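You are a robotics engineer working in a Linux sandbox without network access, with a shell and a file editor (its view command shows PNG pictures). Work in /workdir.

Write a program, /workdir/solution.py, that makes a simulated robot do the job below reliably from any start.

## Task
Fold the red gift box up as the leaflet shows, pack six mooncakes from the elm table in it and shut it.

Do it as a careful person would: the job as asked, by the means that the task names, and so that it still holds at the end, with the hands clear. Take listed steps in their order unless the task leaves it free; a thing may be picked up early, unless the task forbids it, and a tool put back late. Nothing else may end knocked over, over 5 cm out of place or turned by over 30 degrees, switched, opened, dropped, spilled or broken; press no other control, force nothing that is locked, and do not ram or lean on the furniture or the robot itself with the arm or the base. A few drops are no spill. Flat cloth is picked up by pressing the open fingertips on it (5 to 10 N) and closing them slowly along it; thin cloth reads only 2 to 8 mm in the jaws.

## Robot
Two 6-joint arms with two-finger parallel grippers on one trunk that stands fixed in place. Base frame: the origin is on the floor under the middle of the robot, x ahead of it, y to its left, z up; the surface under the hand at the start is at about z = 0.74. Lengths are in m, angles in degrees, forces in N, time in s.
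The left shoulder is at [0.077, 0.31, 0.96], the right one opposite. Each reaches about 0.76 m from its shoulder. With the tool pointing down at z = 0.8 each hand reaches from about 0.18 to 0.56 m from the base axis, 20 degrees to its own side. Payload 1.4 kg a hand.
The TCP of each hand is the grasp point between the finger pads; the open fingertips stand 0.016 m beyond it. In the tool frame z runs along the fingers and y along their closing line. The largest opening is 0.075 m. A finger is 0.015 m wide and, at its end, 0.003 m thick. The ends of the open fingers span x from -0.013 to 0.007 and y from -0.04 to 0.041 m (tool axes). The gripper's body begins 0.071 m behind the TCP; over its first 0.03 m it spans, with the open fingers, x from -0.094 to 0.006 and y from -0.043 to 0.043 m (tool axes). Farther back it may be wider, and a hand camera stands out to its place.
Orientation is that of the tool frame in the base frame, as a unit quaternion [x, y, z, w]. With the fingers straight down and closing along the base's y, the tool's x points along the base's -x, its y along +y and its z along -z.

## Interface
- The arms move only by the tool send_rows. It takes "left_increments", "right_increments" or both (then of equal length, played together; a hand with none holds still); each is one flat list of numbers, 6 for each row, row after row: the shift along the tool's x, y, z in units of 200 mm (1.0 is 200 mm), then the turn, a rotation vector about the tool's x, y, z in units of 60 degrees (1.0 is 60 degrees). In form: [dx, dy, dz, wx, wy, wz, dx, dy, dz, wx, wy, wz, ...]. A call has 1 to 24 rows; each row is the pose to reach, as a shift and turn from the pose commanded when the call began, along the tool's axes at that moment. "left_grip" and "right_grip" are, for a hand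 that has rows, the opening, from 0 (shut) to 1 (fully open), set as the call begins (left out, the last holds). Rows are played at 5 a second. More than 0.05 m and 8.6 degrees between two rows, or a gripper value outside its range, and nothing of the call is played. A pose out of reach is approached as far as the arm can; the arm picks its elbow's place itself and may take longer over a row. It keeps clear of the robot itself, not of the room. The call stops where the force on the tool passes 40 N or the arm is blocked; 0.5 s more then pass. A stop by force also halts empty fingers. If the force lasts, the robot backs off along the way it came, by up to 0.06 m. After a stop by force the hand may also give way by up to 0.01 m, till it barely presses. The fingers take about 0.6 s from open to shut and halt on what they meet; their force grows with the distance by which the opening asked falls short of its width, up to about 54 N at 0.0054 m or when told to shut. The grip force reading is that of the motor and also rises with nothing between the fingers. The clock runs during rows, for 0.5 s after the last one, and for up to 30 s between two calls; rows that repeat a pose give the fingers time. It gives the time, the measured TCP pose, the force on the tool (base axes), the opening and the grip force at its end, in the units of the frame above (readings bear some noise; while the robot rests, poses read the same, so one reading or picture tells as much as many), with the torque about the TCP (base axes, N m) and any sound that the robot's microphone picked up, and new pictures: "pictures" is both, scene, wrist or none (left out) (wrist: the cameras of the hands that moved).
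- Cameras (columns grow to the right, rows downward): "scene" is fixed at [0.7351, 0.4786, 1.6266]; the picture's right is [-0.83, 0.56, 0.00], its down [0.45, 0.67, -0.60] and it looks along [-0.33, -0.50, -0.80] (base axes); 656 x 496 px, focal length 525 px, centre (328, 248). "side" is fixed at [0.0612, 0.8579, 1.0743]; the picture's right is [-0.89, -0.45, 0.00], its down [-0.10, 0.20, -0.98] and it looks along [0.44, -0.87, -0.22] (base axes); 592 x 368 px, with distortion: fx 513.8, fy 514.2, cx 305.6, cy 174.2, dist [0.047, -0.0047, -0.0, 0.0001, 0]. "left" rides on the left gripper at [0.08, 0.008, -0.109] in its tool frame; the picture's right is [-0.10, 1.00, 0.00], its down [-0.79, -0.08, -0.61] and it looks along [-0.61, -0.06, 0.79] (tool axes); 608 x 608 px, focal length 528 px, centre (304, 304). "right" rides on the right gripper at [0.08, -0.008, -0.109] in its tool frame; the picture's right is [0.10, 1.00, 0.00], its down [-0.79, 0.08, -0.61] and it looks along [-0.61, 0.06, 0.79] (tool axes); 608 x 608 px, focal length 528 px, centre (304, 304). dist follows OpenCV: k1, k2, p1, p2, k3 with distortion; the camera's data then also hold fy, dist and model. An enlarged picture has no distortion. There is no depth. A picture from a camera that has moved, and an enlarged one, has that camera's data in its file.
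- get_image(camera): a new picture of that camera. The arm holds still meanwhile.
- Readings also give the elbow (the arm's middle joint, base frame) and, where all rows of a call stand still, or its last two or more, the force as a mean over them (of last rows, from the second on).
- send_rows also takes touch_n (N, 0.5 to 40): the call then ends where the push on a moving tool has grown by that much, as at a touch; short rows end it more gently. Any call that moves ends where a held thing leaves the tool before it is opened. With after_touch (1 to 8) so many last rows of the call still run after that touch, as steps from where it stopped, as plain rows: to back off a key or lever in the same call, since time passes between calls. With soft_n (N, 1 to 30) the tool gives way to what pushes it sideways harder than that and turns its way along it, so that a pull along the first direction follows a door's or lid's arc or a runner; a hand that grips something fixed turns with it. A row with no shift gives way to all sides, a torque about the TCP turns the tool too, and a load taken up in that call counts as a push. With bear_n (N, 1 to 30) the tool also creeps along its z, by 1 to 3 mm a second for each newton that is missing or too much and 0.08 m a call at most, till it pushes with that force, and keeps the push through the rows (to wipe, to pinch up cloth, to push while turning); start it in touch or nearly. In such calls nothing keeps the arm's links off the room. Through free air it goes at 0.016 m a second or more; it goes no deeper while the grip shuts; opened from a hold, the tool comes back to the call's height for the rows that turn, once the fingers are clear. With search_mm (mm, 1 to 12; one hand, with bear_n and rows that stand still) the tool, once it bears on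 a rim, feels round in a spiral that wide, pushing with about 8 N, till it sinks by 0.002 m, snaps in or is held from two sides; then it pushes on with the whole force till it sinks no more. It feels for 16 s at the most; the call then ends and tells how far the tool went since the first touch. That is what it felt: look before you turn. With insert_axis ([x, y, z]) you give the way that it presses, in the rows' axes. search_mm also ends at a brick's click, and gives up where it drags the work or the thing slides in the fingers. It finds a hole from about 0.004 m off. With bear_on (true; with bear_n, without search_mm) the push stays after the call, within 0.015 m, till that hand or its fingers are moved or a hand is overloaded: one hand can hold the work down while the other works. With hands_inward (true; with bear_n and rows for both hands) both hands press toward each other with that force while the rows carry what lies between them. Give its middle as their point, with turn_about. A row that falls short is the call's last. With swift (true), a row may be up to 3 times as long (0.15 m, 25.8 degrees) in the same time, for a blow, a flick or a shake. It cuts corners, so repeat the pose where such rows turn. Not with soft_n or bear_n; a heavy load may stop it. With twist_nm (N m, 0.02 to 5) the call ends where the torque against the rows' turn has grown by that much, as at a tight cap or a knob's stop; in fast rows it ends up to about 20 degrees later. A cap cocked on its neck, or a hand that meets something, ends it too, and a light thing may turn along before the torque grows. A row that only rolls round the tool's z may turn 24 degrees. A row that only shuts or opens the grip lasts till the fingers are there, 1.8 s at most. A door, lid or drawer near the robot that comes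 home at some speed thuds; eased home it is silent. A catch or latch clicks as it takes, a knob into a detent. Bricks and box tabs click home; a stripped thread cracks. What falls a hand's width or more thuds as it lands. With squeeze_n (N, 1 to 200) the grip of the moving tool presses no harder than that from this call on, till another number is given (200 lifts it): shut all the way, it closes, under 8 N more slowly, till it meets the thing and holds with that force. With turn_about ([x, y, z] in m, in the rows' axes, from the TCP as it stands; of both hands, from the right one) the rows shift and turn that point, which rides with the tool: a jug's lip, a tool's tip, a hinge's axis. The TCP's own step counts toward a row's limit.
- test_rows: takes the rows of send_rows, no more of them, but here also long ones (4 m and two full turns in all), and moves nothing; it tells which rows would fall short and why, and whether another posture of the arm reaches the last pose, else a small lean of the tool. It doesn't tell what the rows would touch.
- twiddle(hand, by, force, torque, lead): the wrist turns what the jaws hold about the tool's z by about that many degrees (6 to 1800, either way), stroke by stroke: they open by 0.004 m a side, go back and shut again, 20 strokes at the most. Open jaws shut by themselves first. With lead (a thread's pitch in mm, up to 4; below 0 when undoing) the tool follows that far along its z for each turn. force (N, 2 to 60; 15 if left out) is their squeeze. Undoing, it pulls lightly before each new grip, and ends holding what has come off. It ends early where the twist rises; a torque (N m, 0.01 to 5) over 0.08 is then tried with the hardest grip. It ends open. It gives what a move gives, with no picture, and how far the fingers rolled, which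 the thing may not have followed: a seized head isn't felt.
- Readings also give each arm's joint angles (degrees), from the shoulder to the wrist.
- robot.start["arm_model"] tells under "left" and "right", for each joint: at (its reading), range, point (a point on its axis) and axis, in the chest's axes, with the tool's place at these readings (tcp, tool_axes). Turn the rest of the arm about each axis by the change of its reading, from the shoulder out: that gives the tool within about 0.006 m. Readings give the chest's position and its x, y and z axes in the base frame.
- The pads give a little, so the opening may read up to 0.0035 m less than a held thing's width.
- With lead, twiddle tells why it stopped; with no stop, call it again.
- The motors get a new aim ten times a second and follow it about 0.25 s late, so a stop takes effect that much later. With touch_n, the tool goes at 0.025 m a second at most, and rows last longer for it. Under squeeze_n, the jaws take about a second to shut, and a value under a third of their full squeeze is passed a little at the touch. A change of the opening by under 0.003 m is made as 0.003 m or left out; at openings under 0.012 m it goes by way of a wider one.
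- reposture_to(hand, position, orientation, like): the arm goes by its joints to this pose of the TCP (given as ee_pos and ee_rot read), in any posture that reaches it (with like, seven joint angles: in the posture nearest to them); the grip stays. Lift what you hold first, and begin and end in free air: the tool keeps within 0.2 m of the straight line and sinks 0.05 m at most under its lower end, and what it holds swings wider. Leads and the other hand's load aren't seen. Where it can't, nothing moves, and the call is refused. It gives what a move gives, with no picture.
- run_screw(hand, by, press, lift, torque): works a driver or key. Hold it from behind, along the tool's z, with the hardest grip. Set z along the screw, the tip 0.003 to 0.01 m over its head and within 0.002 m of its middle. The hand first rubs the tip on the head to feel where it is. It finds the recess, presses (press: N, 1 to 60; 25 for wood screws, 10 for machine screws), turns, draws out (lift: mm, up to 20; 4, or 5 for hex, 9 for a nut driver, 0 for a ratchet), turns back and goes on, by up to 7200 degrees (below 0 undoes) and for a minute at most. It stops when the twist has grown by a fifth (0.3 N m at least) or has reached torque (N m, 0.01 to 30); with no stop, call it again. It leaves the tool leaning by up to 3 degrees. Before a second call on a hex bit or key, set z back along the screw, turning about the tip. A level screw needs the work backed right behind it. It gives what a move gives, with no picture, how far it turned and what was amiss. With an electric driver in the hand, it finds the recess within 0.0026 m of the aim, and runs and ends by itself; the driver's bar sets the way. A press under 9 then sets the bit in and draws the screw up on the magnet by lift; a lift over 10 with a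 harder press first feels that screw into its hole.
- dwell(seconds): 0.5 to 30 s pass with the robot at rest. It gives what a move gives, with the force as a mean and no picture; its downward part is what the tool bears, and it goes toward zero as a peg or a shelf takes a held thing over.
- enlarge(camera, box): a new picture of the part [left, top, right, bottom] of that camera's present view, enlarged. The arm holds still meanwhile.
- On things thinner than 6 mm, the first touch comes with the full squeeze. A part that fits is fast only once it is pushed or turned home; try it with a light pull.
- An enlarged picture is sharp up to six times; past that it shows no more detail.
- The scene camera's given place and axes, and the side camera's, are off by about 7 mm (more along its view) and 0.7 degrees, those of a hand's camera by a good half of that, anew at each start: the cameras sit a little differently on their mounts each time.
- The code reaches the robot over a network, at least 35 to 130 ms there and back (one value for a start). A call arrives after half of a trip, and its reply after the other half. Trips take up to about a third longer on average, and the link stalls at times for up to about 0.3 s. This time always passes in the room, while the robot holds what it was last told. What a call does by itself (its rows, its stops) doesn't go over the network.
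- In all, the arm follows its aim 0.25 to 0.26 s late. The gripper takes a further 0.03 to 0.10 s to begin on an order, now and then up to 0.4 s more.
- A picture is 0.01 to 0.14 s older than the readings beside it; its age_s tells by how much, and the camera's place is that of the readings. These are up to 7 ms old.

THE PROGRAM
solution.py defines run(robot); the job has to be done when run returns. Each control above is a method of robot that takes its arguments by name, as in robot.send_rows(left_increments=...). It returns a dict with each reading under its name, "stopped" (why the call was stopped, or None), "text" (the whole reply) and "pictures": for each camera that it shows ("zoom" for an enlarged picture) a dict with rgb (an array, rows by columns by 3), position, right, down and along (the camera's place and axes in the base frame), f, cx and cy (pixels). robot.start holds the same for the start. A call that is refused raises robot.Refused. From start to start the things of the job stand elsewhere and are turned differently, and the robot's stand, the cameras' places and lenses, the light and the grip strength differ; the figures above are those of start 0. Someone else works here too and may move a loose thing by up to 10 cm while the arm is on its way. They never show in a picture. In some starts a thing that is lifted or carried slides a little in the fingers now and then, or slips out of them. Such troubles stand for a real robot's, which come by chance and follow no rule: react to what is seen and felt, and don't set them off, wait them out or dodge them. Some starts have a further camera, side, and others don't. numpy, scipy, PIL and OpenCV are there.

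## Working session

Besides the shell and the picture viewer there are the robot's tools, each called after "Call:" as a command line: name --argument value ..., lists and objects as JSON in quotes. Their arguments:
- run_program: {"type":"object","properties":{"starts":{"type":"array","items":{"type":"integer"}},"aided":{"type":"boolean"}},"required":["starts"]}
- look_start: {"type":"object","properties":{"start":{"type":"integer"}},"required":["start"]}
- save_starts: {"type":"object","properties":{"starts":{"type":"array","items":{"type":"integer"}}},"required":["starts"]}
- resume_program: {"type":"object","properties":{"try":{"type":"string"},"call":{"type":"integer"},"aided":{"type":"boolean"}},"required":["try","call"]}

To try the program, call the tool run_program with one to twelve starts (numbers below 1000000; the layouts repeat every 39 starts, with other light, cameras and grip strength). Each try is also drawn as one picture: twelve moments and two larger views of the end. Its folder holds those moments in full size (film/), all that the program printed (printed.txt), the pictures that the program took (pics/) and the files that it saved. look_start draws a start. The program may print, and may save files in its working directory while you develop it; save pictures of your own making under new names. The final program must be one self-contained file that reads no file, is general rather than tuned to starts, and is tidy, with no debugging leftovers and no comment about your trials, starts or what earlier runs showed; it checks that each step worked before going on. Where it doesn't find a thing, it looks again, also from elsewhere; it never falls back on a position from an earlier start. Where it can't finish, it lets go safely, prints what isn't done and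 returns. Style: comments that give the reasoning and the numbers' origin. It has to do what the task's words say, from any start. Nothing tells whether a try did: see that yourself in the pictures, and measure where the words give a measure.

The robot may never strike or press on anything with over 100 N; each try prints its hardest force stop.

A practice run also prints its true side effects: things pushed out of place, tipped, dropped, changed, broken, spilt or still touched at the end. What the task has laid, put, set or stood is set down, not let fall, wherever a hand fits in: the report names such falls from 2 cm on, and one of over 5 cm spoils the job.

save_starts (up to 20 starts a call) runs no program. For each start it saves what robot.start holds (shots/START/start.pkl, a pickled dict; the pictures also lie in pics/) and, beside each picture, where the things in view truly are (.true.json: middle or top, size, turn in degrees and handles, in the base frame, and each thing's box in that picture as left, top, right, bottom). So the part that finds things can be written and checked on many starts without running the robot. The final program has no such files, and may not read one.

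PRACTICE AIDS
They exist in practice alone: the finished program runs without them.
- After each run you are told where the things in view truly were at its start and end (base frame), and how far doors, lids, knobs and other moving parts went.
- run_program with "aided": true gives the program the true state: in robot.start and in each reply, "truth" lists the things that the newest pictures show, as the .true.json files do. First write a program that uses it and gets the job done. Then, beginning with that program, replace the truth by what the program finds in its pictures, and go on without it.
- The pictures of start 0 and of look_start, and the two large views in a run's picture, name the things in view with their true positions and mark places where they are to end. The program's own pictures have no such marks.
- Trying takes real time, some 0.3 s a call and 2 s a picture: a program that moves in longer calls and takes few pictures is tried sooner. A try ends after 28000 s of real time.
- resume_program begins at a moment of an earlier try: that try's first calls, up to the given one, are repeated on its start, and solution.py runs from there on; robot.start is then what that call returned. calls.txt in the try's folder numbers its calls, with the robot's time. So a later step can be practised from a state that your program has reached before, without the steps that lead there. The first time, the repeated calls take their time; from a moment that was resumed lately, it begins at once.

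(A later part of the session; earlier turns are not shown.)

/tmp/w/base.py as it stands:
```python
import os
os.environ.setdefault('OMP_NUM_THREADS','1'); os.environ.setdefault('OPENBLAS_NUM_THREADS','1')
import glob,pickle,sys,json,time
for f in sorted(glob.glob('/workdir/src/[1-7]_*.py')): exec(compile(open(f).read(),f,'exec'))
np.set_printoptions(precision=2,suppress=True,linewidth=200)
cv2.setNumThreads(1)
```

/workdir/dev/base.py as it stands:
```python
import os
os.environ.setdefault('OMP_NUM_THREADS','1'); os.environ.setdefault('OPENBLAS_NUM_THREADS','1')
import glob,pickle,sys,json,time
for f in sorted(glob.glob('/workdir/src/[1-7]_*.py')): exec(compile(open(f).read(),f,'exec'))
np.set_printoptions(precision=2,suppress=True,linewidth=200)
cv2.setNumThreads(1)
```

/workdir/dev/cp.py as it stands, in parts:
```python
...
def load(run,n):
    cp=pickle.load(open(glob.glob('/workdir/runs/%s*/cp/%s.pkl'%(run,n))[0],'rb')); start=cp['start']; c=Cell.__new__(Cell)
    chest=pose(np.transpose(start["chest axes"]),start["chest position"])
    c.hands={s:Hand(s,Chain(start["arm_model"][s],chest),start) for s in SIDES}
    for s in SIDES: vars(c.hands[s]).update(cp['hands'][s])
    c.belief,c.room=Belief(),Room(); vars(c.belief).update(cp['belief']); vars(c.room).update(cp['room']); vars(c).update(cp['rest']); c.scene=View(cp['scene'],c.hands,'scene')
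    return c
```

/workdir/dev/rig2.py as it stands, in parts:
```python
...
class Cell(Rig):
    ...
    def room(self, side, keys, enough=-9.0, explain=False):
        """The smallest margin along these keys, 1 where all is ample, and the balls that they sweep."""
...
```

```bash
cd /workdir; grep -n "^def \|^class \|^[A-Z_]* *=" src/4_sight.py; sed -n '/^def find_cakes/,$p' src/4_sight.py
```

```text
9:APEX = np.array([4.8, 2.0, 16.0]) * MM  # a shut finger's top as its camera sees it, in the tool frame
10:DIRECTIONS = 12
13:def sample(image, pixels):
19:class View:
88:def finger_apex(brightness, guess):
108:def card_edges(eye, motions, pick):
132:def hunt(score, guess, middle, span, count):
142:class Belief:
456:CELL = 2 * MM
457:COOLEST = -0.33  # of wood, against its usual warmth; grey things are at about -0.55
458:CELLS = np.stack(np.meshgrid(np.arange(0.1, 0.8, CELL), np.arange(-0.64, 0.52, CELL), indexing="ij"), -1)
461:def from_above(belief, view, height):
469:def disc_mean(image, radius):
475:def over_wood(free, warm, red):
485:def find_cakes(belief, view):
514:def cake_skin(spacing=5.2 * MM):
529:def attitude(belief, view, cake):
556:def cell_of(point):
560:def in_tray(points):
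564:def on_open_lid(point):
568:class Room:
def find_cakes(belief, view):
    """Cakes, and the cells where there is bare wood or card.

    A cake is warmer than the wood, and its warmth varies with its pattern. Seen aslant it is an
    oblong, but only the cells of its round base look like pastry both low down and high up. In the
    tray's shade warmth tells little, but there all that isn't red is cake.
    """
    (free, warm, red), (free_low, warm_low, red_low) = (from_above(belief, view, TABLE + h * CAKE_HEIGHT) for h in (0.85, 0.2))
    warm, warm_low, free = over_wood(free, warm, red), over_wood(free_low, warm_low, red_low), free & free_low
    tray = in_tray((CELLS - belief.box[:2, 3]) @ belief.box[:2, :2])
    plain = free & (np.maximum(red, red_low) < RED)
    pastry = plain & ((np.minimum(warm, warm_low) > 0.1) | (red < GOLD))
    # A sheen can make a cake's top as cool as the wood, so holes are closed.
    pastry = plain & (tray | (disc_mean(disc_mean(pastry, 10 * MM) > 0.01, 10 * MM) > 0.99))
    inner, outer = disc_mean(pastry, 20 * MM), disc_mean(pastry, 40 * MM)
    mottled = disc_mean(abs(warm - cv2.GaussianBlur(warm, (0, 0), 3)) * pastry, 20 * MM)
    likeness = cv2.GaussianBlur(inner - 0.5 * outer, (0, 0), 1)
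    peaks = ((likeness == ndimage.maximum_filter(likeness, 17)) & (inner > 0.72) & (inner - outer > 0.3)
             & ((mottled > 0.045) | (disc_mean(red < GOLD, 16 * MM) > 0.8)) & (disc_mean(free, 28 * MM) > 0.95))
    cakes, points = [], CELLS[pastry]
    for cake in CELLS[peaks]:
        for _ in range(3):
            cake = points[length(points - cake) < 28 * MM].mean(0)
        if all(length(cake - other) > 35 * MM for other in cakes):
            cakes.append(cake)
    bare = disc_mean(free & (~tray & (abs(warm) < 0.17) & (red < RED / 2) | (red > RED)), 16 * MM) > 0.85
    return [np.append(cake, TABLE + CAKE_HEIGHT) for cake in cakes], bare


def cake_skin(spacing=5.2 * MM):
    """Evenly spread points on a cake, about its middle: place, normal, and redness over the wood's."""
    face = grid(*[np.arange(-4, 5) * spacing] * 2, (-CAKE_HEIGHT / 2, CAKE_HEIGHT / 2))
    face = face[length(face[:, :2]) < CAKE_RADIUS - 2 * MM]
    azimuths, heights = grid(np.arange(0, 360, 12), np.arange(-2, 3) * spacing).T
    outward = rotate(turn(Z, azimuths), X)
    points = np.vstack([face, (CAKE_RADIUS - MM) * outward + np.outer(heights, Z)])
    # The lower two fifths are the gold cup, and the top is browner than the side.
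    redness = np.interp(points[:, 2] / MM, [-5, 0, 9, 13], [-0.5, -0.25, -0.15, 0.05])
    return points, np.vstack([np.outer(np.sign(face[:, 2]), Z), outward]), redness


SKIN, SKIN_NORMALS, SKIN_REDNESS = cake_skin()


def attitude(belief, view, cake):
    """Whether a cake near a place is upright, on its edge or upside down. Gives its place and where its top faces."""
    camera, free = belief.camera(view)[0], view.free.copy()
    for motion, (*_, outline) in zip(belief.motions(), PANELS.values()):
        if np.prod(apply(inverse(motion), [camera[:3, 3], cake - 0.01 * Z])[:, 2]) < 0:
            corners = view.project(camera, apply(motion, np.insert(outline, 2, 0, 1)))
            cv2.fillPoly(free, [np.clip(corners, -9999, 9999).astype(np.int32)], 0)
    warm, red = view.warm - view.of_wood(view.warm, 0.55), view.red - view.of_wood(view.red, -0.05)
    pastry = np.float32((view.red < RED) & ((warm > 0.15) | (red < -0.25) | in_tray(apply(inverse(belief.box), cake))))

    def score(lean, tries, _=None):
        """Each point that shows counts 0.8 if it has its colour, down to -1.2 if it has another part's."""
        T = pose(turn(Z, tries[:, 2]) @ turn(Y, lean), np.insert(tries[:, :2], 2, TABLE + middle_height(lean), 1))
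        points = spread(T, SKIN)
        pixels = view.project(camera, points)
        shown = np.maximum((rotate(T[:, None], SKIN_NORMALS) * unit(camera[:3, 3] - points)).sum(-1), 0)
        misfit = np.minimum(abs(np.maximum(sample(red, pixels), -0.5) - SKIN_REDNESS) / 0.25, 2)
        return (shown * sample(free, pixels) * (sample(pastry, pixels) * (1.6 - misfit) - 0.8)).sum(1)

    guess, finds = np.array([*cake[:2], 0]), []
    for lean, doubt in ((0, 0), (90, 4), (180, 1)):  # it takes some points' evidence to call a cake fallen
        best = hunt(functools.partial(score, lean), guess, guess, [0.018, 0.018, 180 * (lean == 90)], 600)
        finds.append((score(lean, best[None])[0] - doubt, np.append(best[:2], cake[2]), heading(best[2], 180 - lean)))
    attitude.scores = [find[0] for find in finds]
    return max(finds, key=lambda find: find[0])[1:]


def cell_of(point):
    return tuple(np.clip(np.rint((point[:2] - CELLS[0, 0]) / CELL).astype(int), 0, np.array(CELLS.shape[:2]) - 1))


def in_tray(points):
    return (abs(points[..., 0]) < 95 * MM) & (abs(points[..., 1]) < 72 * MM)


def on_open_lid(point):
    return abs(point[0]) < 85 * MM and 72 * MM <= point[1] < 240 * MM


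class Room:
    """The table's near edge, its right end (a wall stands there), the leaflet, and the cakes.

    Loose cakes are kept in the base frame and packed ones in the box frame, by the middles of their tops.
    """

    NARROWEST = -0.43  # the right arm's foot needs so much room, so the wall is no nearer

    def __init__(self):
        self.edge, self.end, self.leaflet = 0.15, self.NARROWEST, np.array([[1.0, 0, TABLE]])
        self.loose, self.packed, self.vacated = [], [], []

    def all_cakes(self, box):
        return np.reshape(self.loose + [apply(box, cake) for cake in self.packed], (-1, 3))

    @contextlib.contextmanager
    def without(self, cakes):
        """For planning what follows once some cakes have been taken away."""
        kept, self.loose = self.loose, [cake for cake in self.loose if all(length(cake - it) > 0.02 for it in cakes)]
        try:
            yield
        finally:
            self.loose = kept

    def margin(self, centres):
        """For each pose of an arm, its margin from the wall with its sill and from the leaflet."""
        centres, radii = centres[:, COARSE], RADII[COARSE]
        wall = centres[..., 1] - self.end - 0.02 * (centres[..., 2] > 0.9)
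        leaflet = cdist(centres.reshape(-1, 3), self.leaflet).min(1).reshape(wall.shape) - 0.005
        return (np.minimum(wall, leaflet) - radii).min(1) / 0.02

    def survey(self, belief, views):
        """Nothing makes a cell look like the table but the table, so one picture's word is enough."""
        seen = table = np.zeros(CELLS.shape[:2], bool)
        for view in views:
            free, warm, _ = from_above(belief, view, TABLE)
            seen, table = seen | free, table | (free & (warm > -0.25))
        (x, y), (box_x, box_y) = np.moveaxis(CELLS, -1, 0), belief.box[:2, 3]

        def border(values, where, start):
            """Coming from a start on the table, the last value at which the table shows."""
            lines = np.unique(values[where & (values <= start)])[::-2]
            shown = np.array([table[line].sum() > 0.5 * seen[line].sum() > 5
                              for line in (where & (values == value) for value in lines)])
            return lines[ndimage.binary_opening(shown, np.ones(6))].min(initial=start)

        self.edge = border(x, abs(y - box_y) < 0.25, box_x)
        self.end = min(border(y, abs(x - self.edge - 0.15) < 0.12, box_y), self.NARROWEST)
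        standing = disc_mean(seen & ~table & (x > self.edge + 0.25) & (y > self.end + 0.04), 14 * MM) > 0.9
        standing = disc_mean(standing, 12 * MM) > 0.001
        # The leaflet leans back from its foot, and rises by less than 1.5 in 1.
        depth = np.cumsum(standing, 0) * CELL
        face = np.dstack([CELLS, TABLE + 1.5 * depth])[::5, ::7][(standing & (depth < 0.13))[::5, ::7]]
        self.leaflet = face if len(face) else self.leaflet

    @property
    def missing(self):
        return len(self.loose) + len(self.packed) < len(SPOTS)

    def free_spots(self):
        return [spot for spot in SPOTS if all(length(spot - cake) > 0.02 for cake in self.packed)]

    def notice(self, belief, view):
        """Cakes in a picture replace those known near them, unless seen from afar at a low angle.

        A known cake is gone where its place is in plain sight and bare. What seems to lie behind
        a panel is the print on it.
        """
        (found, bare), eye, box = find_cakes(belief, view), belief.camera(view)[0][:3, 3], belief.box

        def from_sight(cake):
            return from_panels(belief.motions(), cake + np.outer(np.arange(0, 0.25, 0.006), unit(eye - cake))).min()

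        def gone(cake):
            return bare[cell_of(cake)] and from_sight(cake) > 0.016

        def steep(cake):
            return unit(eye - cake)[2] > 0.55

        def fits(cake):
            if in_tray(apply(inverse(box), cake)) or belief.locked and on_open_lid(apply(inverse(box), cake)):
                return steep(cake)
            return from_panels(belief.motions(), cake - np.outer([0, 0.012], Z)).min() > 0.7 * CAKE_RADIUS

        found = [cake for cake in found if cake[0] > self.edge + 0.015 and self.end < cake[1] < 0.42
                 and from_sight(cake) > 0.002 and fits(cake)]
        self.packed = [cake for cake in self.packed if not gone(apply(box, cake))]
        known, self.loose = [cake for cake in self.loose if not gone(cake)], []
        for cake in [cake for cake in found if steep(cake) or length(eye - cake) < 0.27] + known + found:
            if length(self.all_cakes(box) - cake).min(initial=1) > 44 * MM:
                spots = [spot for spot in self.free_spots() if length(apply(box, spot) - cake) < 12 * MM]
                if spots and belief.locked and attitude(belief, view, cake)[1][2] > 0.5:
                    self.packed += spots
                else:
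                    self.loose.append(cake)
        # There are only six. The shade under the lid can pass for another, and no picture would refute that one.
        if len(self.loose) + len(self.packed) > len(SPOTS):
            self.loose = [cake for cake in self.loose if self.free_spots() and (
                in_tray(apply(inverse(box), cake)) or from_panels(belief.motions(), cake[None]).min() > CAKE_RADIUS)]
```

```bash
cd /workdir; sed -n '/^def better_place/,$p' src/6_steps.py; cat src/7_main.py
```

```text
def better_place(cell, task, now):
    """A move of the box after which a task scores clearly better than now, as a task with its plan; else None.

    Where cakes bar the only good way, the task is to put one of them aside.
    """
    box, best, to_beat, tests, options = cell.belief.box, None, -1, 0, []
    here = np.array([*box[:2, 3], yaw_of(box) % 360])
    costs = (length((PLACES - task.place) / [0.4, 0.5, 200]) + length((PLACES - here) / [2, 2, 800])
             + 3 * np.maximum(cell.room.edge + 0.105 - PLACES[:, 0], 0))  # the floor had better not overhang
    for place, cost in zip(PLACES, costs):
        goal = on_table(*place)
        cakes = in_the_way(cell, goal) if length((place - here) / [0.02, 0.02, 6]) >= 1 else None
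        if cakes is not None and (not cakes or now < 0.2):
            options.append((cost + 0.3 * len(cakes), goal, cakes))
    mover = Drag if max(cell.belief.folds["side", s] for s in (NEAR, FAR)) < 15 else Carry
    for cost, goal, cakes in sorted(options, key=lambda option: option[0]):
        if AMPLE - cost <= to_beat or tests >= 90:
            break
        tests += 1
        with cell.room.without(cakes):
            score = min(task.plan(goal, 16)[0], AMPLE)
        for stride in mover.STRIDES if score > max(now + 0.12, to_beat + cost) else ():
            with cell.room.without(cakes):
                move = mover(cell, blend(box, goal, stride))
                plan = move.plan(box, 20)
            if cakes and plan[0] > 0.2:
                move = MoveCake(cell, cakes[:1], resting_places(cell, cakes[0], goal))
                plan = move.plan(box)
            if plan[0] > 0.2:
                worth = score - cost - (1 - stride * mover.FOLLOWS) / 3
                if worth > to_beat:
                    best, to_beat = (move, plan), worth
                break
            tests += 3
    return best


# ------------------------------------------------------------------------------------------------
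# The cakes. Held with the same tilt at both ends of its way, a cake is set down level.

CAKE_SQUEEZE = 4  # cakes keep a dent from 7 N on
TILTS = (-20, -10, 0, 8, 18, 30, 40, 46, 50)
# For a cake at the end of the arm's reach the fingertips stop short of its middle, and they stay higher
# to keep the camera off the table. That will do to draw it nearer, but not to pack it.
FAR_TILTS = (52, 53)
TURNING_TILTS = (-35, -22, 0, 20, 40, 50)
GRASPS = np.array([(-20, -2.5, 17), (46, 5, 17), (50, 3, 14), (52, -2, 12), (53, -7, 11)])  # tilt, mm beyond, mm down


class Put(Task):
    """The jaws round the upper part of a cake, whose top is given in the box frame."""

    place = FoldFlap.place

    def __init__(self, cell, top, tilts=(), azimuths=range(60, 301, 15)):
        self.cell, self.top, self.name = cell, top, (type(self).__name__, *np.round(top[:2], 1))
        self.grid = [tilts or (TILTS if in_tray(top) else TILTS + FAR_TILTS), azimuths]
        self.by_tilt = {(side, way.how[0]): way for side in SIDES for way in self.ways(cell.belief.box, side, 120)[::-1]}

    def grasp(self, tilt, azimuth, width):
        beyond, down = (MM * np.interp(tilt, GRASPS[:, 0], values) for values in GRASPS.T[1:])
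        tip = self.top + beyond * heading(azimuth) - down * Z
        return Key(pose(aim(heading(azimuth, tilt), -heading(azimuth)), tip), width,
                   touch=("floor", "back", "lid") if on_open_lid(self.top) else ("floor",))

    def keys(self, tilt, azimuth, lean=0):
        key = self.grasp(tilt, azimuth, 0.054).but((middle_height(lean) - CAKE_HEIGHT / 2) * Z)
        return [key.but(0.055 * Z), key.but(0.025 * Z), key]


class Pick(Put):
    up = Z  # where the cake's top faces, in the box frame

    def __init__(self, cell, cake, *hows):
        self.cake = cake
        with cell.room.without([cake]):
            super().__init__(cell, apply(inverse(cell.belief.box), cake), *hows)

    def keys(self, *how):
        # On its edge a cake is widest 11 mm higher up; the fingertips still have to pass that.
        key = self.grasp(*how, 0.068).but(0.006 * length(self.up[:2]) * Z)
        return [key.but(0.012 * Z, back=0.078), key.but(0.024 * Z, back=0.008), key]

    def pairs(self, put):
        """The ways to take this cake and to set it down that go together, each with its score."""
        return [(min(way.score, put.by_tilt[tilt].score), way, put.by_tilt[tilt])
                for tilt, way in self.by_tilt.items() if tilt in put.by_tilt]


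class PickFallen(Pick):
    def __init__(self, cell, cake, up, *azimuths):
        self.up = rotate(inverse(cell.belief.box), up)
        super().__init__(cell, cake, TURNING_TILTS, *azimuths)

    def pairs(self, put):
        """Any two tilts go together; the cake is set down with the lean that they leave it."""
        pairs = []
        for way, aid in itertools.product(self.by_tilt.values(), put.by_tilt.values()):
            if way.side == aid.side:
                up = rotate(put.grasp(*aid.how, 0).T @ inverse(self.grasp(*way.how, 0).T), self.up)
                lean = np.degrees(np.arctan2(length(up[:2]), up[2]))
                pairs.append((min(way.score, aid.score), way, aid._replace(how=(*aid.how, lean))))
        return pairs


def carriage(cell, side, start, end):
    """Keys from over one place to over another, with their margin and their cost.

    A cake may slip, so it goes no higher than it and the hand have to, and what costs most is each
    stretch from which it would fall far: so it goes round the lid, and it stays over the table.
    """
    box, folds, hand = cell.belief.box, cell.belief.folds, cell.hands[side]
    outline = apply(fold(np.degrees(cell.belief["folds"]))[RIM_PANEL], RIM_AT)
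    cakes, rises, options = cell.room.all_cakes(box), np.arange(0, 0.13, 0.015), []
    tops, a, b = apply(inverse(box), cakes), start.T[:3, 3], end.T[:3, 3]
    swing = angle_about(start.T[:3, 1], end.T[:3, 1], Z)
    nod = angle_about(turn(Z, swing) @ start.T[:3, 2], end.T[:3, 2], end.T[:3, 1])
    hang = a[2] + 0.015 * (abs(nod) > 1)  # of the cake below the fingertips; more as it is turned over

    def judge(shares, places, heights, berth):
        turns = turn(Z, shares * swing) @ start.T[:3, :3] @ turn(Y, shares * nod)
        keys = [Key(T, 2 * CAKE_RADIUS) for T in pose(turns, np.column_stack([places, heights]))]
        batch = Batch(keys, folds)
        q = cell.joints(side, batch, box)[0]
        clear = cell.clearance(side, batch, np.arange(len(keys)), box, q, q, cakes, berth)[0]
        return np.fmin(hand.spare(q), clear), keys

    detours = [[(x, y), (x, b[1] + 0.15 * (y - b[1]))] for x, y in grid((0.17, -0.17), a[1] * np.array([1, 0.7, 0.4]))]
    for vias in [[], *detours]:
        corners = np.array([a[:2], *vias, b[:2]])
        run = np.r_[0, np.cumsum(length(np.diff(corners, axis=0)))]
        shares = np.linspace(0, 1, int(run[-1] / 0.02) + 2)
        places = np.column_stack([np.interp(shares * run[-1], run, corners[:, k]) for k in (0, 1)])
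        berth = np.minimum(0.25 * run[-1] * np.minimum(shares, 1 - shares), 0.012)
        # An arm that has just lifted hangs about 0.01 low; only at the walls has that been made up for.
        below = np.maximum(np.where(cdist(places, outline[:, :2]) < 0.04, outline[:, 2], 0).max(1),
                           np.where(cdist(places, tops[:, :2]) < 0.062, tops[:, 2], 0).max(1, initial=0) + 0.01)
        heights = (below + 0.008 + hang)[:, None] + rises
        shares_, places_, berth_ = (np.repeat(values, len(rises), 0) for values in (shares, places, berth))
        margins = judge(shares_, places_, heights.ravel(), berth_)[0].reshape(heights.shape)
        lowest = np.argmax(margins > np.minimum(margins.max(1, keepdims=True) - 0.1, AMPLE), 1)
        heights = ndimage.maximum_filter1d(heights[:, 0] + rises[lowest], 3)
        margins, keys = judge(shares, places, heights, berth)
        off_table = apply(box, np.column_stack([places, heights]))[:, 0] < cell.room.edge + 0.01
        risk = np.clip((heights - a[2] - 0.035) / 0.03, off_table, 1).mean()
        options.append((margins.min(), run[-1] * (0.3 + 2 * risk), keys))
    return max(options, key=lambda option: min(option[0], AMPLE) - option[1])


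def resting_places(cell, cake, goal):
    """The nearest free places for a cake that an arm reaches well, clear of the box's way to a goal.

    Other things lie on the table's left part, so there only a place where a cake has been will do.
    """
    room, box = cell.room, cell.belief.box
    places = grid(np.arange(room.edge + 0.05, 0.62, 0.03), np.arange(room.end + 0.07, 0.2, 0.03), [cake[2]])
    places = np.vstack([places, *room.vacated])
    motions = blend(box, goal, np.linspace(0, 1, 5))[:, None] @ fold(np.degrees(cell.belief["folds"]))
    with room.without([cake]):
        gaps = np.min([from_panels(motions, places).min((0, 1)) - 0.055, from_cakes(places, room.all_cakes(box)) - 0.045,
                       cdist(places, room.leaflet).min(1) - 0.08, length(places - cake) - 0.04], 0)
    reach = length(abs(places[:, :2]) - [0.06, 0.3])  # from the nearer arm's foot
    order = np.argsort(length(places - cake) + 3 * np.maximum(abs(reach - 0.39) - 0.09, 0))
    return list(apply(inverse(box), places[order][gaps[order] > 0][:8]))


class MoveCake(Task):
    """Carry one of some cakes to one of some places, which are given in the box frame."""

    def __init__(self, cell, cakes, places):
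        super().__init__(cell)
        self.picks = [Pick(cell, cake) for cake in cakes]
        with cell.room.without(cakes if len(cakes) == 1 else []):
            self.puts = [Put(cell, place) for place in places]

    def course(self, way, aid):
        with self.cell.room.without([way.task.cake]):
            return carriage(self.cell, way.side, way.task.keys(*way.how)[2], aid.task.keys(*aid.how)[2])

    def worth(self, score, way, aid):
        """Cakes that lie far off need a flat hand, for which the box has room only early on."""
        return min(score, AMPLE) - abs(way.how[0] - 18) / 400 + 0.1 * way.task.cake[0]

    def plan(self, box, count=8):
        options = [(-9, -9, None, None)]
        pairs = [pair for pick in self.picks for put in self.puts for pair in pick.pairs(put)]
        for score, way, aid in sorted(pairs, key=lambda pair: -self.worth(*pair))[:count]:
            margin, cost, _ = self.course(way, aid)
            options.append((self.worth(min(score, margin), way, aid) - cost, min(score, margin), way, aid))
        return max(options, key=lambda option: option[0])[1:]

    def inspect(self, way, aid):
        """Bring the hand over the cake. Gives the cake as now seen, and where its top faces."""
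        cell, side, pick = self.cell, way.side, way.task
        cell.travel({other(side): cell.lookouts(other(side), np.concatenate([way.swept, aid.swept]))[0],
                     side: pick.keys(*way.how)[0]})
        view = cell.belief.admit(cell.picture(side))
        cell.room.notice(cell.belief, view)
        for cake in cell.room.loose:
            if length(cake - pick.cake) < 0.025:
                place, up = attitude(cell.belief, view, cake)
                if up[2] < 0.5:
                    cake[:] = place
                return cake, up
        raise Trouble("a cake isn't where it was")

    def do(self, way, aid):
        cell, side, pick = self.cell, way.side, way.task
        cake, up = self.inspect(way, aid)
        if up[2] < 0.5:
            righting = RightCake(cell, cake, up)
            score, way, aid = righting.plan(cell.belief.box, 16)
            if score < -0.3:
                raise Trouble("a fallen cake is beyond reach")
            return righting.do(way, aid)
        pick.cake, pick.top = cake, apply(inverse(cell.belief.box), cake)
        if not cell.hands[side].spare(cell.commands(side, pick.keys(*way.how))).min() > min(way.score, GOOD) - 0.1:
            # Seen from close by, the cake lies farther off and needs a flatter hand.
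            pick = Pick(cell, pick.cake)
            pairs = [pair for pair in pick.pairs(aid.task) if pair[1].side == side and pair[0] > 0]
            if not pairs:
                raise Trouble("a cake is beyond reach")
            _, way, aid = max(pairs, key=lambda pair: pair[0])
            cell.travel({side: pick.keys(*way.how)[0]})
        return self.carry(way, aid)

    def carry(self, way, aid):
        cell, room, side, pick = self.cell, self.cell.room, way.side, way.task
        picks, puts, keys = pick.keys(*way.how), aid.task.keys(*aid.how), self.course(way, aid)[2]
        cell.do(side, *picks[1:], pace=(0.014, 6, 8), hold=1)
        room.loose = [cake for cake in room.loose if cake is not pick.cake]
        span = CAKE_HEIGHT if abs(pick.up @ picks[2].T[:3, 1]) > 0.7 else 2 * CAKE_RADIUS
        cell.pinch(side, picks[2], span, CAKE_SQUEEZE)
        try:
            # A halt at the top of the last rise shows the sag, and the rows that follow make up for it.
            halt = max((k for k in range(1, len(keys)) if (keys[k].T - keys[k - 1].T)[2, 3] > 0.01), default=0)
            for stretch in (keys[:halt + 1], keys[halt:]):
                cell.do(side, *stretch, pace=(0.03, 7, 12), hold=1, holding=True)
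                cell.hands[side].anchor()
            cell.check_grip(side, span)
            if in_tray(aid.task.top):
                cell.glance(side, CAKE_RADIUS)
            cell.do(side, puts[2], pace=SLOW, hold=1, holding=True)
            if (cell.tip(side) - puts[2].T)[2, 3] > 0.016:
                raise Trouble("something is under the cake")
        except Trouble:
            # A cake that is still held goes back, or it would fall when the jaws open. Empty jaws need a second to shut.
            cell.wait(1)
            if cell.hands[side].width > 0.6 * span:
                nearest = np.argmin([length((key.T - cell.tip(side))[:3, 3]) for key in keys])
                cell.do(side, *keys[nearest::-1], picks[2], hold=1)
            raise
        cell.do(side, puts[2], grip=puts[2].width, squeeze_n=FULL_SQUEEZE, hold=2)
        if in_tray(aid.task.top):
            room.packed.append(aid.task.top)
        else:
            room.loose.append(apply(cell.belief.box, aid.task.top))
        room.vacated.append(pick.cake)
        cell.do(side, *puts[1::-1])


class RightCake(MoveCake):
    """Turn a fallen cake by setting it down on the table with the hand tilted otherwise.

    It tips onto its base from a lean of up to 62 degrees, which is atan(radius / half its height).
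    No wrist turns an upside-down cake that far, so that one goes onto its edge first.
    """

    def __init__(self, cell, cake, up):
        super().__init__(cell, [], [])
        self.up, facing = up, angle_about(X, up, Z) - yaw_of(cell.belief.box)
        # On its edge, a cake is taken across its rim, or by its faces only to get it where there is room for that.
        choices = [()] if up[2] < -0.5 else [([facing + by],) for by in (0, 90, 180, 270)]
        self.picks = [PickFallen(cell, cake, up, *azimuths) for azimuths in choices]
        with cell.room.without([cake]):
            self.puts = [Put(cell, place, TURNING_TILTS) for place in resting_places(cell, cake, cell.belief.box)]

    def worth(self, score, way, aid):
        """A lean near one of those at which the cake tips the other way is hardly a gain."""
        left = np.interp(aid.how[2], [20, 45, 60, 100, 110, 120, 180], [0, 0.1, 0.6, 0.7, 0.8, 1.3, 1.4])
        return min(score, AMPLE, 3 * score - 0.4) - left

    def do(self, way, aid):
        pick = way.task
        cake, up = self.inspect(way, aid)
        if up @ self.up < 0.9:
            raise Trouble("a cake doesn't lie as it did")
        pick.cake, pick.top = cake, apply(inverse(self.cell.belief.box), cake)
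        self.carry(way, aid)


class Pack(MoveCake):
    """Bring a cake to the next free spot; one that has fallen into the box comes first."""

    def __init__(self, cell):
        room = cell.room
        strays = [cake for cake in room.loose if in_tray(apply(inverse(cell.belief.box), cake))]
        super().__init__(cell, strays[:1] or room.loose, room.free_spots()[:1])
        self.name = f"cake {len(room.packed) + 1}"

    def staging(self, now, wanted):
        """The move of a cake to a place from which it can be packed with a score, and its plan; else None."""
        cell, box = self.cell, self.cell.belief.box
        for pick in self.picks:
            places = [place for place in resting_places(cell, pick.cake, box)
                      if any(pair[0] > wanted for pair in Pick(cell, apply(box, place)).pairs(self.puts[0]))]
            move = MoveCake(cell, [pick.cake], places)
            plan = move.plan(box)
            if plan[0] > max(now + 0.12, -0.3):
                return move, plan
        return None

    def detour(self, now):
        """Where no wrist can do it in one go: a move of a cake or of the box that helps, with its plan; else None."""
        put = self.puts[0]
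        put.sides = sorted({way.side for pick in self.picks for way in pick.by_tilt.values() if way.score > 0}) or SIDES
        return (self.staging(now, max(now + 0.12, GOOD)) or better_place(self.cell, put, put.plan(self.cell.belief.box)[0])
                or self.staging(now, max(now + 0.12, 0)))


# ------------------------------------------------------------------------------------------------
# The job.

GOES = 7  # at any one step


def next_task(cell):
    """The first of the leaflet's steps that the creases show to be undone; None when the box is shut."""
    folds, goes = cell.belief.folds, cell.goes

    def short(name, wanted, enough):
        """After two goes at a crease, a smaller angle has to do."""
        return folds[name] < (wanted if goes[name] < 2 else enough)

    opening = 180 - folds["back"] - folds["lid"]
    if not cell.belief.locked:
        if min(folds["side", s] for s in (NEAR, FAR)) < 12:
            return RaiseSides(cell)
        for s in (NEAR, FAR):
            # Laying a side over would crush an ear that is in already.
            if short(("side", s), 84, 78) and max(folds[ear, s] for ear in EARS) < 20:
                return FoldSide(cell, s)
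        creased = folds["rim"] + folds["inner"] > 35
        for (ear, wanted, enough), s in itertools.product((("back ear", 81, 72), ("front ear", 72, 55)), (NEAR, FAR)):
            hidden = ear == "front ear" and goes["RollFront"]
            if short((ear, s), enough if creased else wanted, enough) and not hidden:
                return FoldEar(cell, (ear, s))
        if not creased:
            return CreaseRim(cell)
        for s in (NEAR, FAR):
            if folds["side", s] < 82.5 and goes["upright", s] <= goes["RollFront"]:
                return FoldSide(cell, s, ears_in=True)
        return RollFront(cell)
    if opening < 15 and len(cell.room.packed) >= len(SPOTS):
        return PressLid(cell) if opening > 4 or not cell.pressed else None
    if goes["ShutLid"]:
        # With the lid standing over the box, no hand can get round the wings or the flap.
        return ShutLid(cell)
    if opening > 150 and not cell.room.packed and folds["flap"] < 30:
        return LiftLid(cell)
    for name in (("wing", FAR), ("wing", NEAR)):
        # Once the flap is in, it bars the hand's way to the wings.
        if short(name, 84, 72) and folds["flap"] < 40:
            return FoldWing(cell, name)
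    if short("flap", 56, 45):
        return FoldFlap(cell)
    return Pack(cell) if len(cell.room.packed) < len(SPOTS) else ShutLid(cell)


def advance(cell, task):
    """Do a task, or move the box if the task has too little room where the box stands."""
    goes, (score, way, aid) = cell.goes, task.plan(cell.belief.box)
    if score < GOOD - 0.1 * goes["moves", task.name] and goes["moves", task.name] < 5:
        move = task.detour(score) if isinstance(task, Pack) else better_place(cell, task, score)
        if move:
            goes["moves", task.name] += 1
            task, (score, way, aid) = move
    goes[task.name] += 1
    if score < -0.8:
        raise Trouble("no way is free")
    try:
        task.do(way, aid)
    except Trouble:
        cell.tried.update((its.task.name, its.side, its.how) for its in (way, aid) if its)
        raise


def run(robot):
    cell = Cell(robot)
    try:
        cell.calibrate()
        for _ in range(90):
            # A cake that isn't known could be swept off the table by the box.
            if cell.room.missing and (cell.goes["search"] < 4 or not cell.room.loose):
                with contextlib.suppress(Trouble):
                    cell.seek_cakes()
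            task = next_task(cell)
            if task is None:
                return
            if cell.goes[task.name] >= GOES:
                raise Trouble(f"{task.name} doesn't work out")
            went_well = True
            try:
                advance(cell, task)
            except Trouble as trouble:
                print(f"{task.name}: {trouble}")
                went_well = False
                cell.back_off()
            if cell.clicks >= 2:
                cell.belief.lock()
            cell.look(went_well)
        raise Trouble("it takes too many steps")
    except Trouble as trouble:
        cell.back_off()
        print(f"Not done: {trouble}.")
```

```bash
cd /workdir; for s in 145 147 149 200 204 208; do echo "=== $s"; cat runs/131_start$s/out.txt | cut -c1-200 | head -n -30; done; ls runs/131_start147 runs/131_start147/pics | head -70; cat dev/cp.py
```

```text
=== 145
  calibrate@20 t=27 v11 4.3s B(0.416,-0.017,187)  | err(5,0,0.6)   cakes 8+0
== spoil (90,) [ 414.1 -389.5  766. ]
Wrong@20 0.49 right (50, 90) (-35, 240, (84.96202325483159)) [ 414. -390.]->[ 444. -426.] [real 43 cpu 9]
    attitude [0.0, 0.0, 1.0] [ 23.2 -19.6 -21.3] truth (array([-8., -8.]), 0.753, 0)
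  look@34 t=70 v3 0.8s B(0.415,-0.017,187)  | err(6,0,0.6)   cakes 7+0
    attitude [0.0, 0.0, 1.0] [  8.4   5.7 -26. ] truth (array([ -8.3, -20.6]), 0.764, 80)
== upright after 0
== spoil (90, 180) [406.6 253.  766. ]
Wrong@36 0.69 right (50, 210) (-35, 285, (84.99604884741514)) [407. 253.]->[ 414. -366.] [real 100 cpu 19]
    attitude [0.0, 0.0, 1.0] [ 27.4 -16.3 -22.1] truth (array([1.2, 4.5]), 0.753, 0)
  look@50 t=121 v3 0.8s B(0.415,-0.017,187)  | err(6,0,0.5)   cakes 7+0
Wrong@50 0.72 right (0, (465.0338425344766)) (50, 180, (140.00538291990358)) [ 422. -373.]->[ 474. -366.] [real 138 cpu 25]
    attitude [-0.4, 0.9, -0.0] [ -2.9  18.3 -23.2] truth (array([-8.5, -6.7]), 0.764, 80)
  look@63 t=148 v3 0.8s B(0.415,-0.017,187)  | err(6,0,0.5)   cakes 7+0
    attitude [0.0, 0.0, -1.0] [-23.1  28.9  37.5] truth (array([-9.1, -6.7]), 0.753, 180)
MoveCake@65 1.04 right (18, 90) (18, 75) [ 440. -363.]->[ 384. -366.] [real 172 cpu 29]
    attitude [0.0, 0.0, -1.0] [-24.6  27.6  37.6] truth (array([-8.7, -6.7]), 0.753, 180)
=== 147
  calibrate@20 t=28 v11 4.0s B(0.409,-0.022,150)  | err(-4,-7,0.3)   cakes 6+0
== spoil (90,) [ 420.4 -338.9  766. ]
Wrong@20 0.65 right (-35, 300) (50, 225, (85.00988528939847)) [ 420. -339.]->[ 454. -364.] [real 32 cpu 8]
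    attitude [0.0, 0.0, 1.0] [ -1.3 -22.1 -45. ] truth (array([ 9.3, -0.5]), 0.753, 0)
  look@33 t=57 v3 0.8s B(0.409,-0.023,150)  | err(-4,-6,0.4)   cakes 6+0
    attitude [-0.9, -0.4, -0.0] [-14.2  17.  -17.5] truth (array([12.2,  1.6]), 0.764, 80)
MoveCake@35 1.05 right (18, 135) (18, 135) [ 457. -375.]->[ 454. -334.] [real 70 cpu 13]
    attitude [-0.9, -0.4, -0.0] [-14.1  17.8 -17.9] truth (array([11.3,  1.1]), 0.764, 80)
=== 149
  calibrate@20 t=25 v11 4.2s B(0.421,0.035,181)  | err(1,2,0.1)   cakes 7+0
== spoil (90,) [ 409.3 -310.8  766. ]
Wrong@20 0.73 right (-35, 300) (50, 135, (84.95109553849484)) [ 409. -311.]->[ 438. -348.] [real 41 cpu 9]
    attitude [0.0, 0.0, 1.0] [ 20.  -18.4 -47.4] truth (array([-3.4,  1. ]), 0.753, 0)
  look@34 t=69 v3 0.8s B(0.420,0.035,181)  | err(2,2,0.0)   cakes 6+0
    attitude [-0.8, 0.6, -0.0] [ -1.3  11.3 -24.9] truth (array([-3.2, -3.9]), 0.763, 80)
MoveCake@36 1.04 right (18, 105) (18, 90) [ 440. -358.]->[ 408. -318.] [real 84 cpu 13]
    attitude [-0.9, 0.4, -0.0] [ -2.   10.  -25.9] truth (array([-3.8, -2.8]), 0.763, 80)
RightCake@37 0.72 right (40, (512.5518450690957)) (-35, 300, (15.020966521081924)) [ 438. -351.]->[ 408. -318.] [real 88 cpu 17]
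    attitude [-0.8, 0.6, -0.0] [  6.8  10.2 -35.7] truth (array([ 0.2, -3.4]), 0.763, 80)
  look@51 t=108 v3 0.8s B(0.419,0.035,181)  | err(3,2,-0.0)   cakes 6+0
    attitude [0.0, 0.0, 1.0] [ 20.4  -8.9 -35.8] truth (array([-5.2, -3.2]), 0.753, 0)
== upright after 1
== spoil (90, 180) [ 478.6 -295.4  766. ]
Wrong@53 0.71 right (-35, 270) (50, 150, (84.99092143212874)) [ 479. -295.]->[ 468. -348.] [real 131 cpu 25]
    attitude [0.0, 0.0, 1.0] [ 19.  -18.3 -45.5] truth (array([-4.9, -0.4]), 0.753, 0)
  look@67 t=150 v3 0.8s B(0.419,0.035,181)  | err(3,2,-0.0)   cakes 6+0
Wrong@67 0.72 right (0, (510.0089767590691)) (50, 135, (140.00616636601697)) [ 472. -353.]->[ 438. -378.] [real 164 cpu 30]
    attitude [-0.8, 0.6, -0.0] [ -2.6  17.3 -22. ] truth (array([-2.9, -3.7]), 0.764, 80)
  look@80 t=178 v3 0.7s B(0.418,0.035,181)  | err(4,2,-0.1)   cakes 6+0
    attitude [0.0, 0.0, -1.0] [-37.3  16.4  33. ] truth (array([-5.5, -3.3]), 0.753, 180)
MoveCake@82 1.03 right (18, 90) (18, 180) [ 421. -358.]->[ 378. -378.] [real 197 cpu 34]
    attitude [0.0, 0.0, -1.0] [-38.   16.3  33. ] truth (array([-5.6, -3.4]), 0.753, 180)
RightCake@83 0.72 right (-35, 270) (50, 120, (95.00259206656558)) [ 419. -360.]->[ 378. -378.] [real 202 cpu 38]
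    attitude [0.0, 0.0, -1.0] [-38.5   5.9  40.1] truth (array([-6.9,  0. ]), 0.753, 180)
  look@98 t=222 v3 0.8s B(0.418,0.035,181)  | err(4,2,-0.1)   cakes 6+0
=== 200
  calibrate@20 t=35 v11 6.1s B(0.489,0.034,177)  | err(0,0,-0.2)   cakes 8+0
== spoil (90,) [380.3 279.2 766. ]
Wrong@20 0.72 right (50, 225) (-35, 300, (85.00583594421379)) [380. 279.]->[ 366. -320.] [real 47 cpu 15]
    attitude [0.0, 0.0, 1.0] [ 28.1 -14.5 -23.3] truth (array([5.5, 6.4]), 0.753, 0)
  look@34 t=72 v3 0.8s B(0.488,0.034,177)  | err(1,0,-0.2)   cakes 7+0
    attitude [0.0, 0.0, -1.0] [-36.6  17.6  36.5] truth (array([-2.6, -1.6]), 0.753, 180)
MoveCake@36 1.03 right (18, 105) (18, 90) [ 342. -277.]->[ 366. -320.] [real 88 cpu 20]
    attitude [0.0, 0.0, -1.0] [-36.6  19.   36.9] truth (array([-2.2, -1.1]), 0.753, 180)
RightCake@37 0.95 right (40, 120) (-35, 285, (105.00016094045147)) [ 339. -277.]->[ 366. -350.] [real 94 cpu 24]
    attitude [0.0, 0.0, -1.0] [-8.2  0.4 19.3] truth (array([-0.8, -2.4]), 0.753, 180)
=== 204
  calibrate@20 t=28 v11 4.3s B(0.471,0.021,179)  | err(6,3,0.4)   cakes 7+0
== spoil (90,) [ 415.3 -320.6  766. ]
Wrong@20 0.68 right (50, 135) (-35, 300, (84.98176245157876)) [ 415. -321.]->[ 372. -320.] [real 43 cpu 9]
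    attitude [0.0, 0.0, 1.0] [ 28.6 -17.7 -23.6] truth (array([-6.6, -7. ]), 0.753, 0)
  look@34 t=72 v3 0.8s B(0.470,0.021,179)  | err(7,3,0.3)   cakes 7+0
    attitude [-0.6, 0.8, -0.0] [ -4.7  10.9 -22.6] truth (array([-9.5, -4.9]), 0.763, 80)
MoveCake@36 1.03 right (18, 90) (18, 195) [ 366. -334.]->[ 372. -380.] [real 90 cpu 13]
    attitude [-0.6, 0.8, -0.0] [ -5.3  10.7 -20.9] truth (array([-9.8, -6. ]), 0.763, 80)
RightCake@37 0.67 right (40, (129.06461664498008)) (-35, 285, (15.003450178690548)) [ 370. -325.]->[ 402. -350.] [real 96 cpu 18]
    attitude [0.0, 0.0, 1.0] [  9.5   9.2 -34.6] truth (array([  0.2, -13.9]), 0.763, 80)
  TROUBLE@39 a cake doesn't lie as it did in ['do:2700']
  TROUBLE@39 a cake doesn't lie as it did in ['do:2628', 'do:2989', 'do:2700']
  look@45 t=99 v3 0.8s B(0.469,0.021,179)  | err(8,3,0.3)   cakes 7+0
    attitude [-0.6, 0.8, -0.0] [ -3.   10.7 -21.8] truth (array([-9.8, -5.1]), 0.763, 80)
MoveCake@47 1.03 right (18, 90) (18, 195) [ 366. -334.]->[ 372. -380.] [real 118 cpu 22]
    attitude [-0.6, 0.8, -0.0] [ -3.2   9.2 -21.2] truth (array([-9.8, -5.2]), 0.763, 80)
RightCake@48 0.67 right (40, (125.7692662300257)) (-35, 285, (15.001240795859372)) [ 370. -324.]->[ 402. -350.] [real 123 cpu 26]
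  TROUBLE@50 a cake isn't where it was in ['do:2698', 'inspect:2618']
  TROUBLE@50 a cake isn't where it was in ['do:2628', 'do:2989', 'do:2698']
  look@56 t=123 v3 0.7s B(0.469,0.021,179)  | err(8,3,0.3)   cakes 7+0
    attitude [-0.6, 0.8, -0.0] [ -4.5  14.9 -18.1] truth (array([-12. ,  -9.3]), 0.763, 80)
MoveCake@58 1.04 right (18, 90) (18, 90) [ 389. -345.]->[ 432. -350.] [real 145 cpu 29]
=== 208
runs/131_start147:
calls.log
calls.txt
cp
film
film.png
out.txt
pics
printed.txt
rec
solution.py

runs/131_start147/pics:
000_left.json
000_left.png
000_right.json
000_right.png
000_scene.json
000_scene.png
000_side.json
000_side.png
002_scene.json
002_scene.png
003_left.json
003_left.png
004_right.json
004_right.png
005_zoom.json
005_zoom.png
007_left.json
007_left.png
010_left.json
010_left.png
012_left.json
012_left.png
016_right.json
016_right.png
019_right.json
019_right.png
021_right.json
021_right.png
024_zoom.json
024_zoom.png
027_right.json
027_right.png
039_zoom.json
039_zoom.png
040_left.json
040_left.png
041_right.json
041_right.png
044_right.json
044_right.png
045_right.json
045_right.png
048_right.json
048_right.png
060_zoom.json
060_zoom.png
061_left.json
061_left.png
062_right.json
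062_right.png
065_right.json
065_right.png
068_left.json
068_left.png
080_zoom.json
080_zoom.png
081_left.json
exec(open('/workdir/dev/base.py').read())
def load(run,n):
    cp=pickle.load(open(glob.glob('/workdir/runs/%s*/cp/%s.pkl'%(run,n))[0],'rb')); start=cp['start']; c=Cell.__new__(Cell)
    chest=pose(np.transpose(start["chest axes"]),start["chest position"])
    c.hands={s:Hand(s,Chain(start["arm_model"][s],chest),start) for s in SIDES}
    for s in SIDES: vars(c.hands[s]).update(cp['hands'][s])
    c.belief,c.room=Belief(),Room(); vars(c.belief).update(cp['belief']); vars(c.room).update(cp['room']); vars(c).update(cp['rest']); c.scene=View(cp['scene'],c.hands,'scene')
    return c
```

```bash
cd /workdir; grep -h "calibrate@" runs/12[5-9]_start*/out.txt | awk '{print $(NF)}' | sort | uniq -c; for s in 145 147 149; do grep -H "calibrate@" runs/12*_start$s/out.txt; done; cat dev/base.py; ls runs/131_start208/cp runs/131_start208/rec | head -80 | tr '\n' ' '
```

```text
     20 6+0
runs/128_start145/out.txt:  calibrate@20 t=27 v11 3.7s B(0.416,-0.017,187)  | err(6,0,0.6)   cakes 6+0
runs/128_start147/out.txt:  calibrate@20 t=28 v11 3.7s B(0.409,-0.023,150)  | err(-4,-6,0.3)   cakes 6+0
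runs/128_start149/out.txt:  calibrate@20 t=25 v11 3.9s B(0.421,0.035,181)  | err(1,2,0.0)   cakes 6+0
import os
os.environ.setdefault('OMP_NUM_THREADS','1'); os.environ.setdefault('OPENBLAS_NUM_THREADS','1')
import glob,pickle,sys,json,time
for f in sorted(glob.glob('/workdir/src/[1-7]_*.py')): exec(compile(open(f).read(),f,'exec'))
np.set_printoptions(precision=2,suppress=True,linewidth=200)
cv2.setNumThreads(1)
runs/131_start208/cp: 20.pkl 30.pkl 40.pkl 49.pkl 59.pkl 67.pkl  runs/131_start208/rec: 0020_calibrate.pkl 0030_look.pkl 0040_look.pkl 0049_look.pkl 0059_look.pkl 0067_look.pkl 
```

```bash
cd /workdir; cat > /tmp/q.py <<'E'
exec(open('/workdir/dev/cp.py').read())
for run,calls in (('131_start208',(20,30,40,49,59,67)),('131_start200',(20,108)),('131_start145',(20,))):
    for n in calls:
        try: c=load(run,n)
        except Exception as e: print(run,n,'none'); continue
        print(run,n,(np.array(c.room.loose)[:,:2]*1000).round().astype(int).tolist())
E
python3 /tmp/q.py; cat dev/harness.py | head -80
```

```text
131_start208 20 [[462, -173], [345, 264], [455, 303], [537, 270], [343, -316], [432, -299], [333, -266], [414, -252]]
131_start208 30 [[344, 262], [477, -187], [455, 303], [537, 270], [343, -316], [333, -266], [435, -301], [439, 261]]
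131_start208 40 [[343, 261], [473, -185], [455, 303], [537, 270], [343, -316], [333, -266], [435, -302], [439, 260], [517, 230]]
131_start208 49 [[343, 262], [473, -185], [455, 303], [537, 270], [343, -316], [333, -266], [435, -301], [438, 260], [517, 230]]
131_start208 59 [[343, 261], [449, 292], [432, -302], [473, -185], [537, 270], [343, -316], [333, -266], [517, 230]]
131_start208 67 [[343, 262], [450, 293], [529, 261], [432, -302], [473, -185], [343, -316], [333, -266]]
131_start200 20 [[380, 279], [462, -309], [512, 306], [547, -306], [592, 321], [669, -321], [639, -282], [482, 258]]
131_start200 108 [[460, -309], [546, -305], [666, -306], [434, 295], [364, -357], [592, 321], [359, -311], [445, 359], [414, 246], [571, 282]]
131_start145 20 [[307, -326], [306, 234], [407, 253], [414, -390], [507, 222], [649, -256], [400, -343], [619, -217]]
# ---- dev harness (appended after src). Needs LIMIT, CHEAT, RESUME, STOP from /tmp/limit.py
import pickle, time, os, traceback, sys
np.set_printoptions(precision=1,suppress=True,linewidth=220)
TRUE={'front wall':'front','wall top':'rim','inner wall':'inner','back wall':'back','lid':'lid','lid flap':'flap'}
for _w,_s in (('right',NEAR),('left',FAR)):
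    for _a,_b in (('side','side'),('front ear','front ear'),('back ear','back ear'),('lid wing','wing')): TRUE[_w+' '+_a]=(_b,_s)
def sn(n): return n.replace('cake ','c') if isinstance(n,str) else ''.join(w[0] for w in n[0].split())+'NF'[n[1]<0]
AB={n:(n[:2] if isinstance(n,str) else sn(n)) for n in CREASES}
class Dv: n=0; t=0; now={}; fresh={}; box=None; tilt=0; cakes=[]; views=[]; t0=time.time(); shown={}; task=''; steps=0
_out=open('out.txt','w'); _log=open('calls.log','w')
def say(*a):
    s=' '.join(map(str,a)).replace('np.float64','')
    print(s,file=_out,flush=True); print('## '+s,file=_log,flush=True)
_print=print
def take_truth(r):
    Dv.fresh={}
    for t in r.get('truth') or []:
        if t['name']=='red gift box': Dv.box=on_table(*t['centre'][:2],t['yaw']); Dv.tilt=t.get('tilt',0)
        if 'now' in t and t['name'][13:] in TRUE: Dv.fresh[TRUE[t['name'][13:]]]=t['now']
    Dv.now.update(Dv.fresh)
    if r.get('truth'): Dv.cakes=[t['centre'] for t in r['truth'] if t['name']=='mooncake']
def fs(f): return ' '.join('%s%.0f'%(AB[n],f[n]) for n in CREASES if abs(f.get(n,0))>1.5)
_call=Cell.call
def call(c,name,**a):
    Dv.n+=1
    try: r=_call(c,name,**a)
    except Trouble as e: say('   REFUSED',Dv.n,e); raise
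    Dv.t=r.get('time',Dv.t); take_truth(r); Dv.last=r
    if name=='send_rows':
        L=[]
        for s in SIDES:
            if s+'_increments' in a:
                T=c.tip(s); L.append('%s[%d] %s w%.1f F%s g%.0f'%(s[0],len(a[s+'_increments'])//6,(T[:3,3]*1000).round(),c.hands[s].width*1000,(np.array(r[s+'_ft_force'])@c.belief.box[:3,:3]).round(),c.hands[s].squeeze))
        ch={n:v for n,v in Dv.fresh.items() if abs(v-Dv.shown.get(n,0))>1.5}; Dv.shown.update(ch)
        bx=''
        if Dv.box is not None:
            D=inverse(c.belief.box)@Dv.box; bx='B(%.0f,%.0f,%.0f%s)'%(D[0,3]*1000,D[1,3]*1000,yaw_of(D),' t%d'%Dv.tilt if Dv.tilt else '')
        print(Dv.n,'%.0f'%Dv.t,*L,bx,' '.join('%s%.0f'%(AB[n],v) for n,v in ch.items()),r['stopped'] or '',r.get('heard') or '',file=_log,flush=True)
        short=[v for k,v in r.items() if 'out of reach' in k]
        if r['stopped'] or short or r.get('heard'): say('   call',Dv.n,(r['stopped'] or '')[:110],str(short)[:170] if short else '',r.get('heard') or '')
    else: print(Dv.n,'%.0f'%Dv.t,name,a if name!='enlarge' else '',fs(Dv.fresh) if name=='dwell' else '',file=_log,flush=True)
    return r
Cell.call=call
_vinit=View.__init__
def vinit(v,picture,hands,name):
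    _vinit(v,picture,hands,name); v.raw=dict(call=Dv.n,name=name,picture={k:x for k,x in picture.items() if k!='rgb'},hands={s:dict(read=h.read,q=h.q,width=h.width) for s,h in hands.items()},truth=dict(box=Dv.box,fresh=dict(Dv.fresh),now=dict(Dv.now),cakes=Dv.cakes))
    Dv.views.append(v)
View.__init__=vinit
def record(kind,c,before):
    os.makedirs('rec',exist_ok=True)
    pickle.dump(dict(kind=kind,task=Dv.task,before=before,after=(c.belief.x,c.belief.P),room=dict(vars(c.room)),start=Dv.start,views=[dict(v.raw,png=cv2.imencode('.png',v.rgb,[cv2.IMWRITE_PNG_COMPRESSION,1])[1]) for v in Dv.views]),open('rec/%04d_%s.pkl'%(Dv.n,kind),'wb')); Dv.views=[]
def compare(c,fresh):
    if Dv.box is None: return '',False
    D=inverse(Dv.box)@c.belief.box; f=c.belief.folds
    bad={n:f[n]-v for n,v in fresh.items() if abs(f[n]-v)>4}
    return 'err(%.0f,%.0f,%.1f) '%(D[0,3]*1000,D[1,3]*1000,yaw_of(D))+' '.join('%s%+.0f'%(AB[n],v) for n,v in bad.items()), length(D[:2,3])>.02 or abs(yaw_of(D))>5 or any(abs(v)>12 for v in bad.values())
def checkpoint(c):
    os.makedirs('cp',exist_ok=True)
    pickle.dump(dict(n=Dv.n,x=c.belief.x,P=c.belief.P,belief=dict(vars(c.belief)),room=dict(vars(c.room)),hands={s:{k:v for k,v in vars(h).items() if k!='chain'} for s,h in c.hands.items()},
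        rest={k:v for k,v in vars(c).items() if k not in ('robot','hands','belief','room','scene')},start=Dv.start,scene=Dv.scene,now=Dv.now),open('cp/%d.pkl'%Dv.n,'wb'))
_adj=Belief.adjust
def adj(b,*a):
    Dv.adj=r=_adj(b,*a); return r
Belief.adjust=adj; Dv.adj=None
def watched(name):
    f=getattr(Cell,name)
    def g(c,*a,**k):
        before=c.belief.x.copy(),c.belief.P.copy(); Dv.views=[]; t=time.process_time(); err=None
        try: res=f(c,*a,**k)
        except Trouble as e: err=e
        fresh={}
        for v in Dv.views: fresh.update(v.raw['truth']['fresh'])
        nv=len(Dv.views); record(name,c,before); text,bad=compare(c,fresh)
        if name!='glance' and Dv.box is not None:
            stale={n:v for n,v in Dv.now.items() if n not in fresh and abs(c.belief.folds[n]-v)>12}
            if stale: text+=' STALE? '+' '.join('%s=%.0f'%(AB[n],c.belief.folds[n]) for n in stale); bad=True; fresh.update(stale)
        if name=='glance':
            print('## glance',a,text,err or '',Dv.adj,file=_log,flush=True)
            if err and str(Dv.task).startswith('cake') and LENIENT: say('   glance failed (ignored)',Dv.adj); err=res=None
        else:
```

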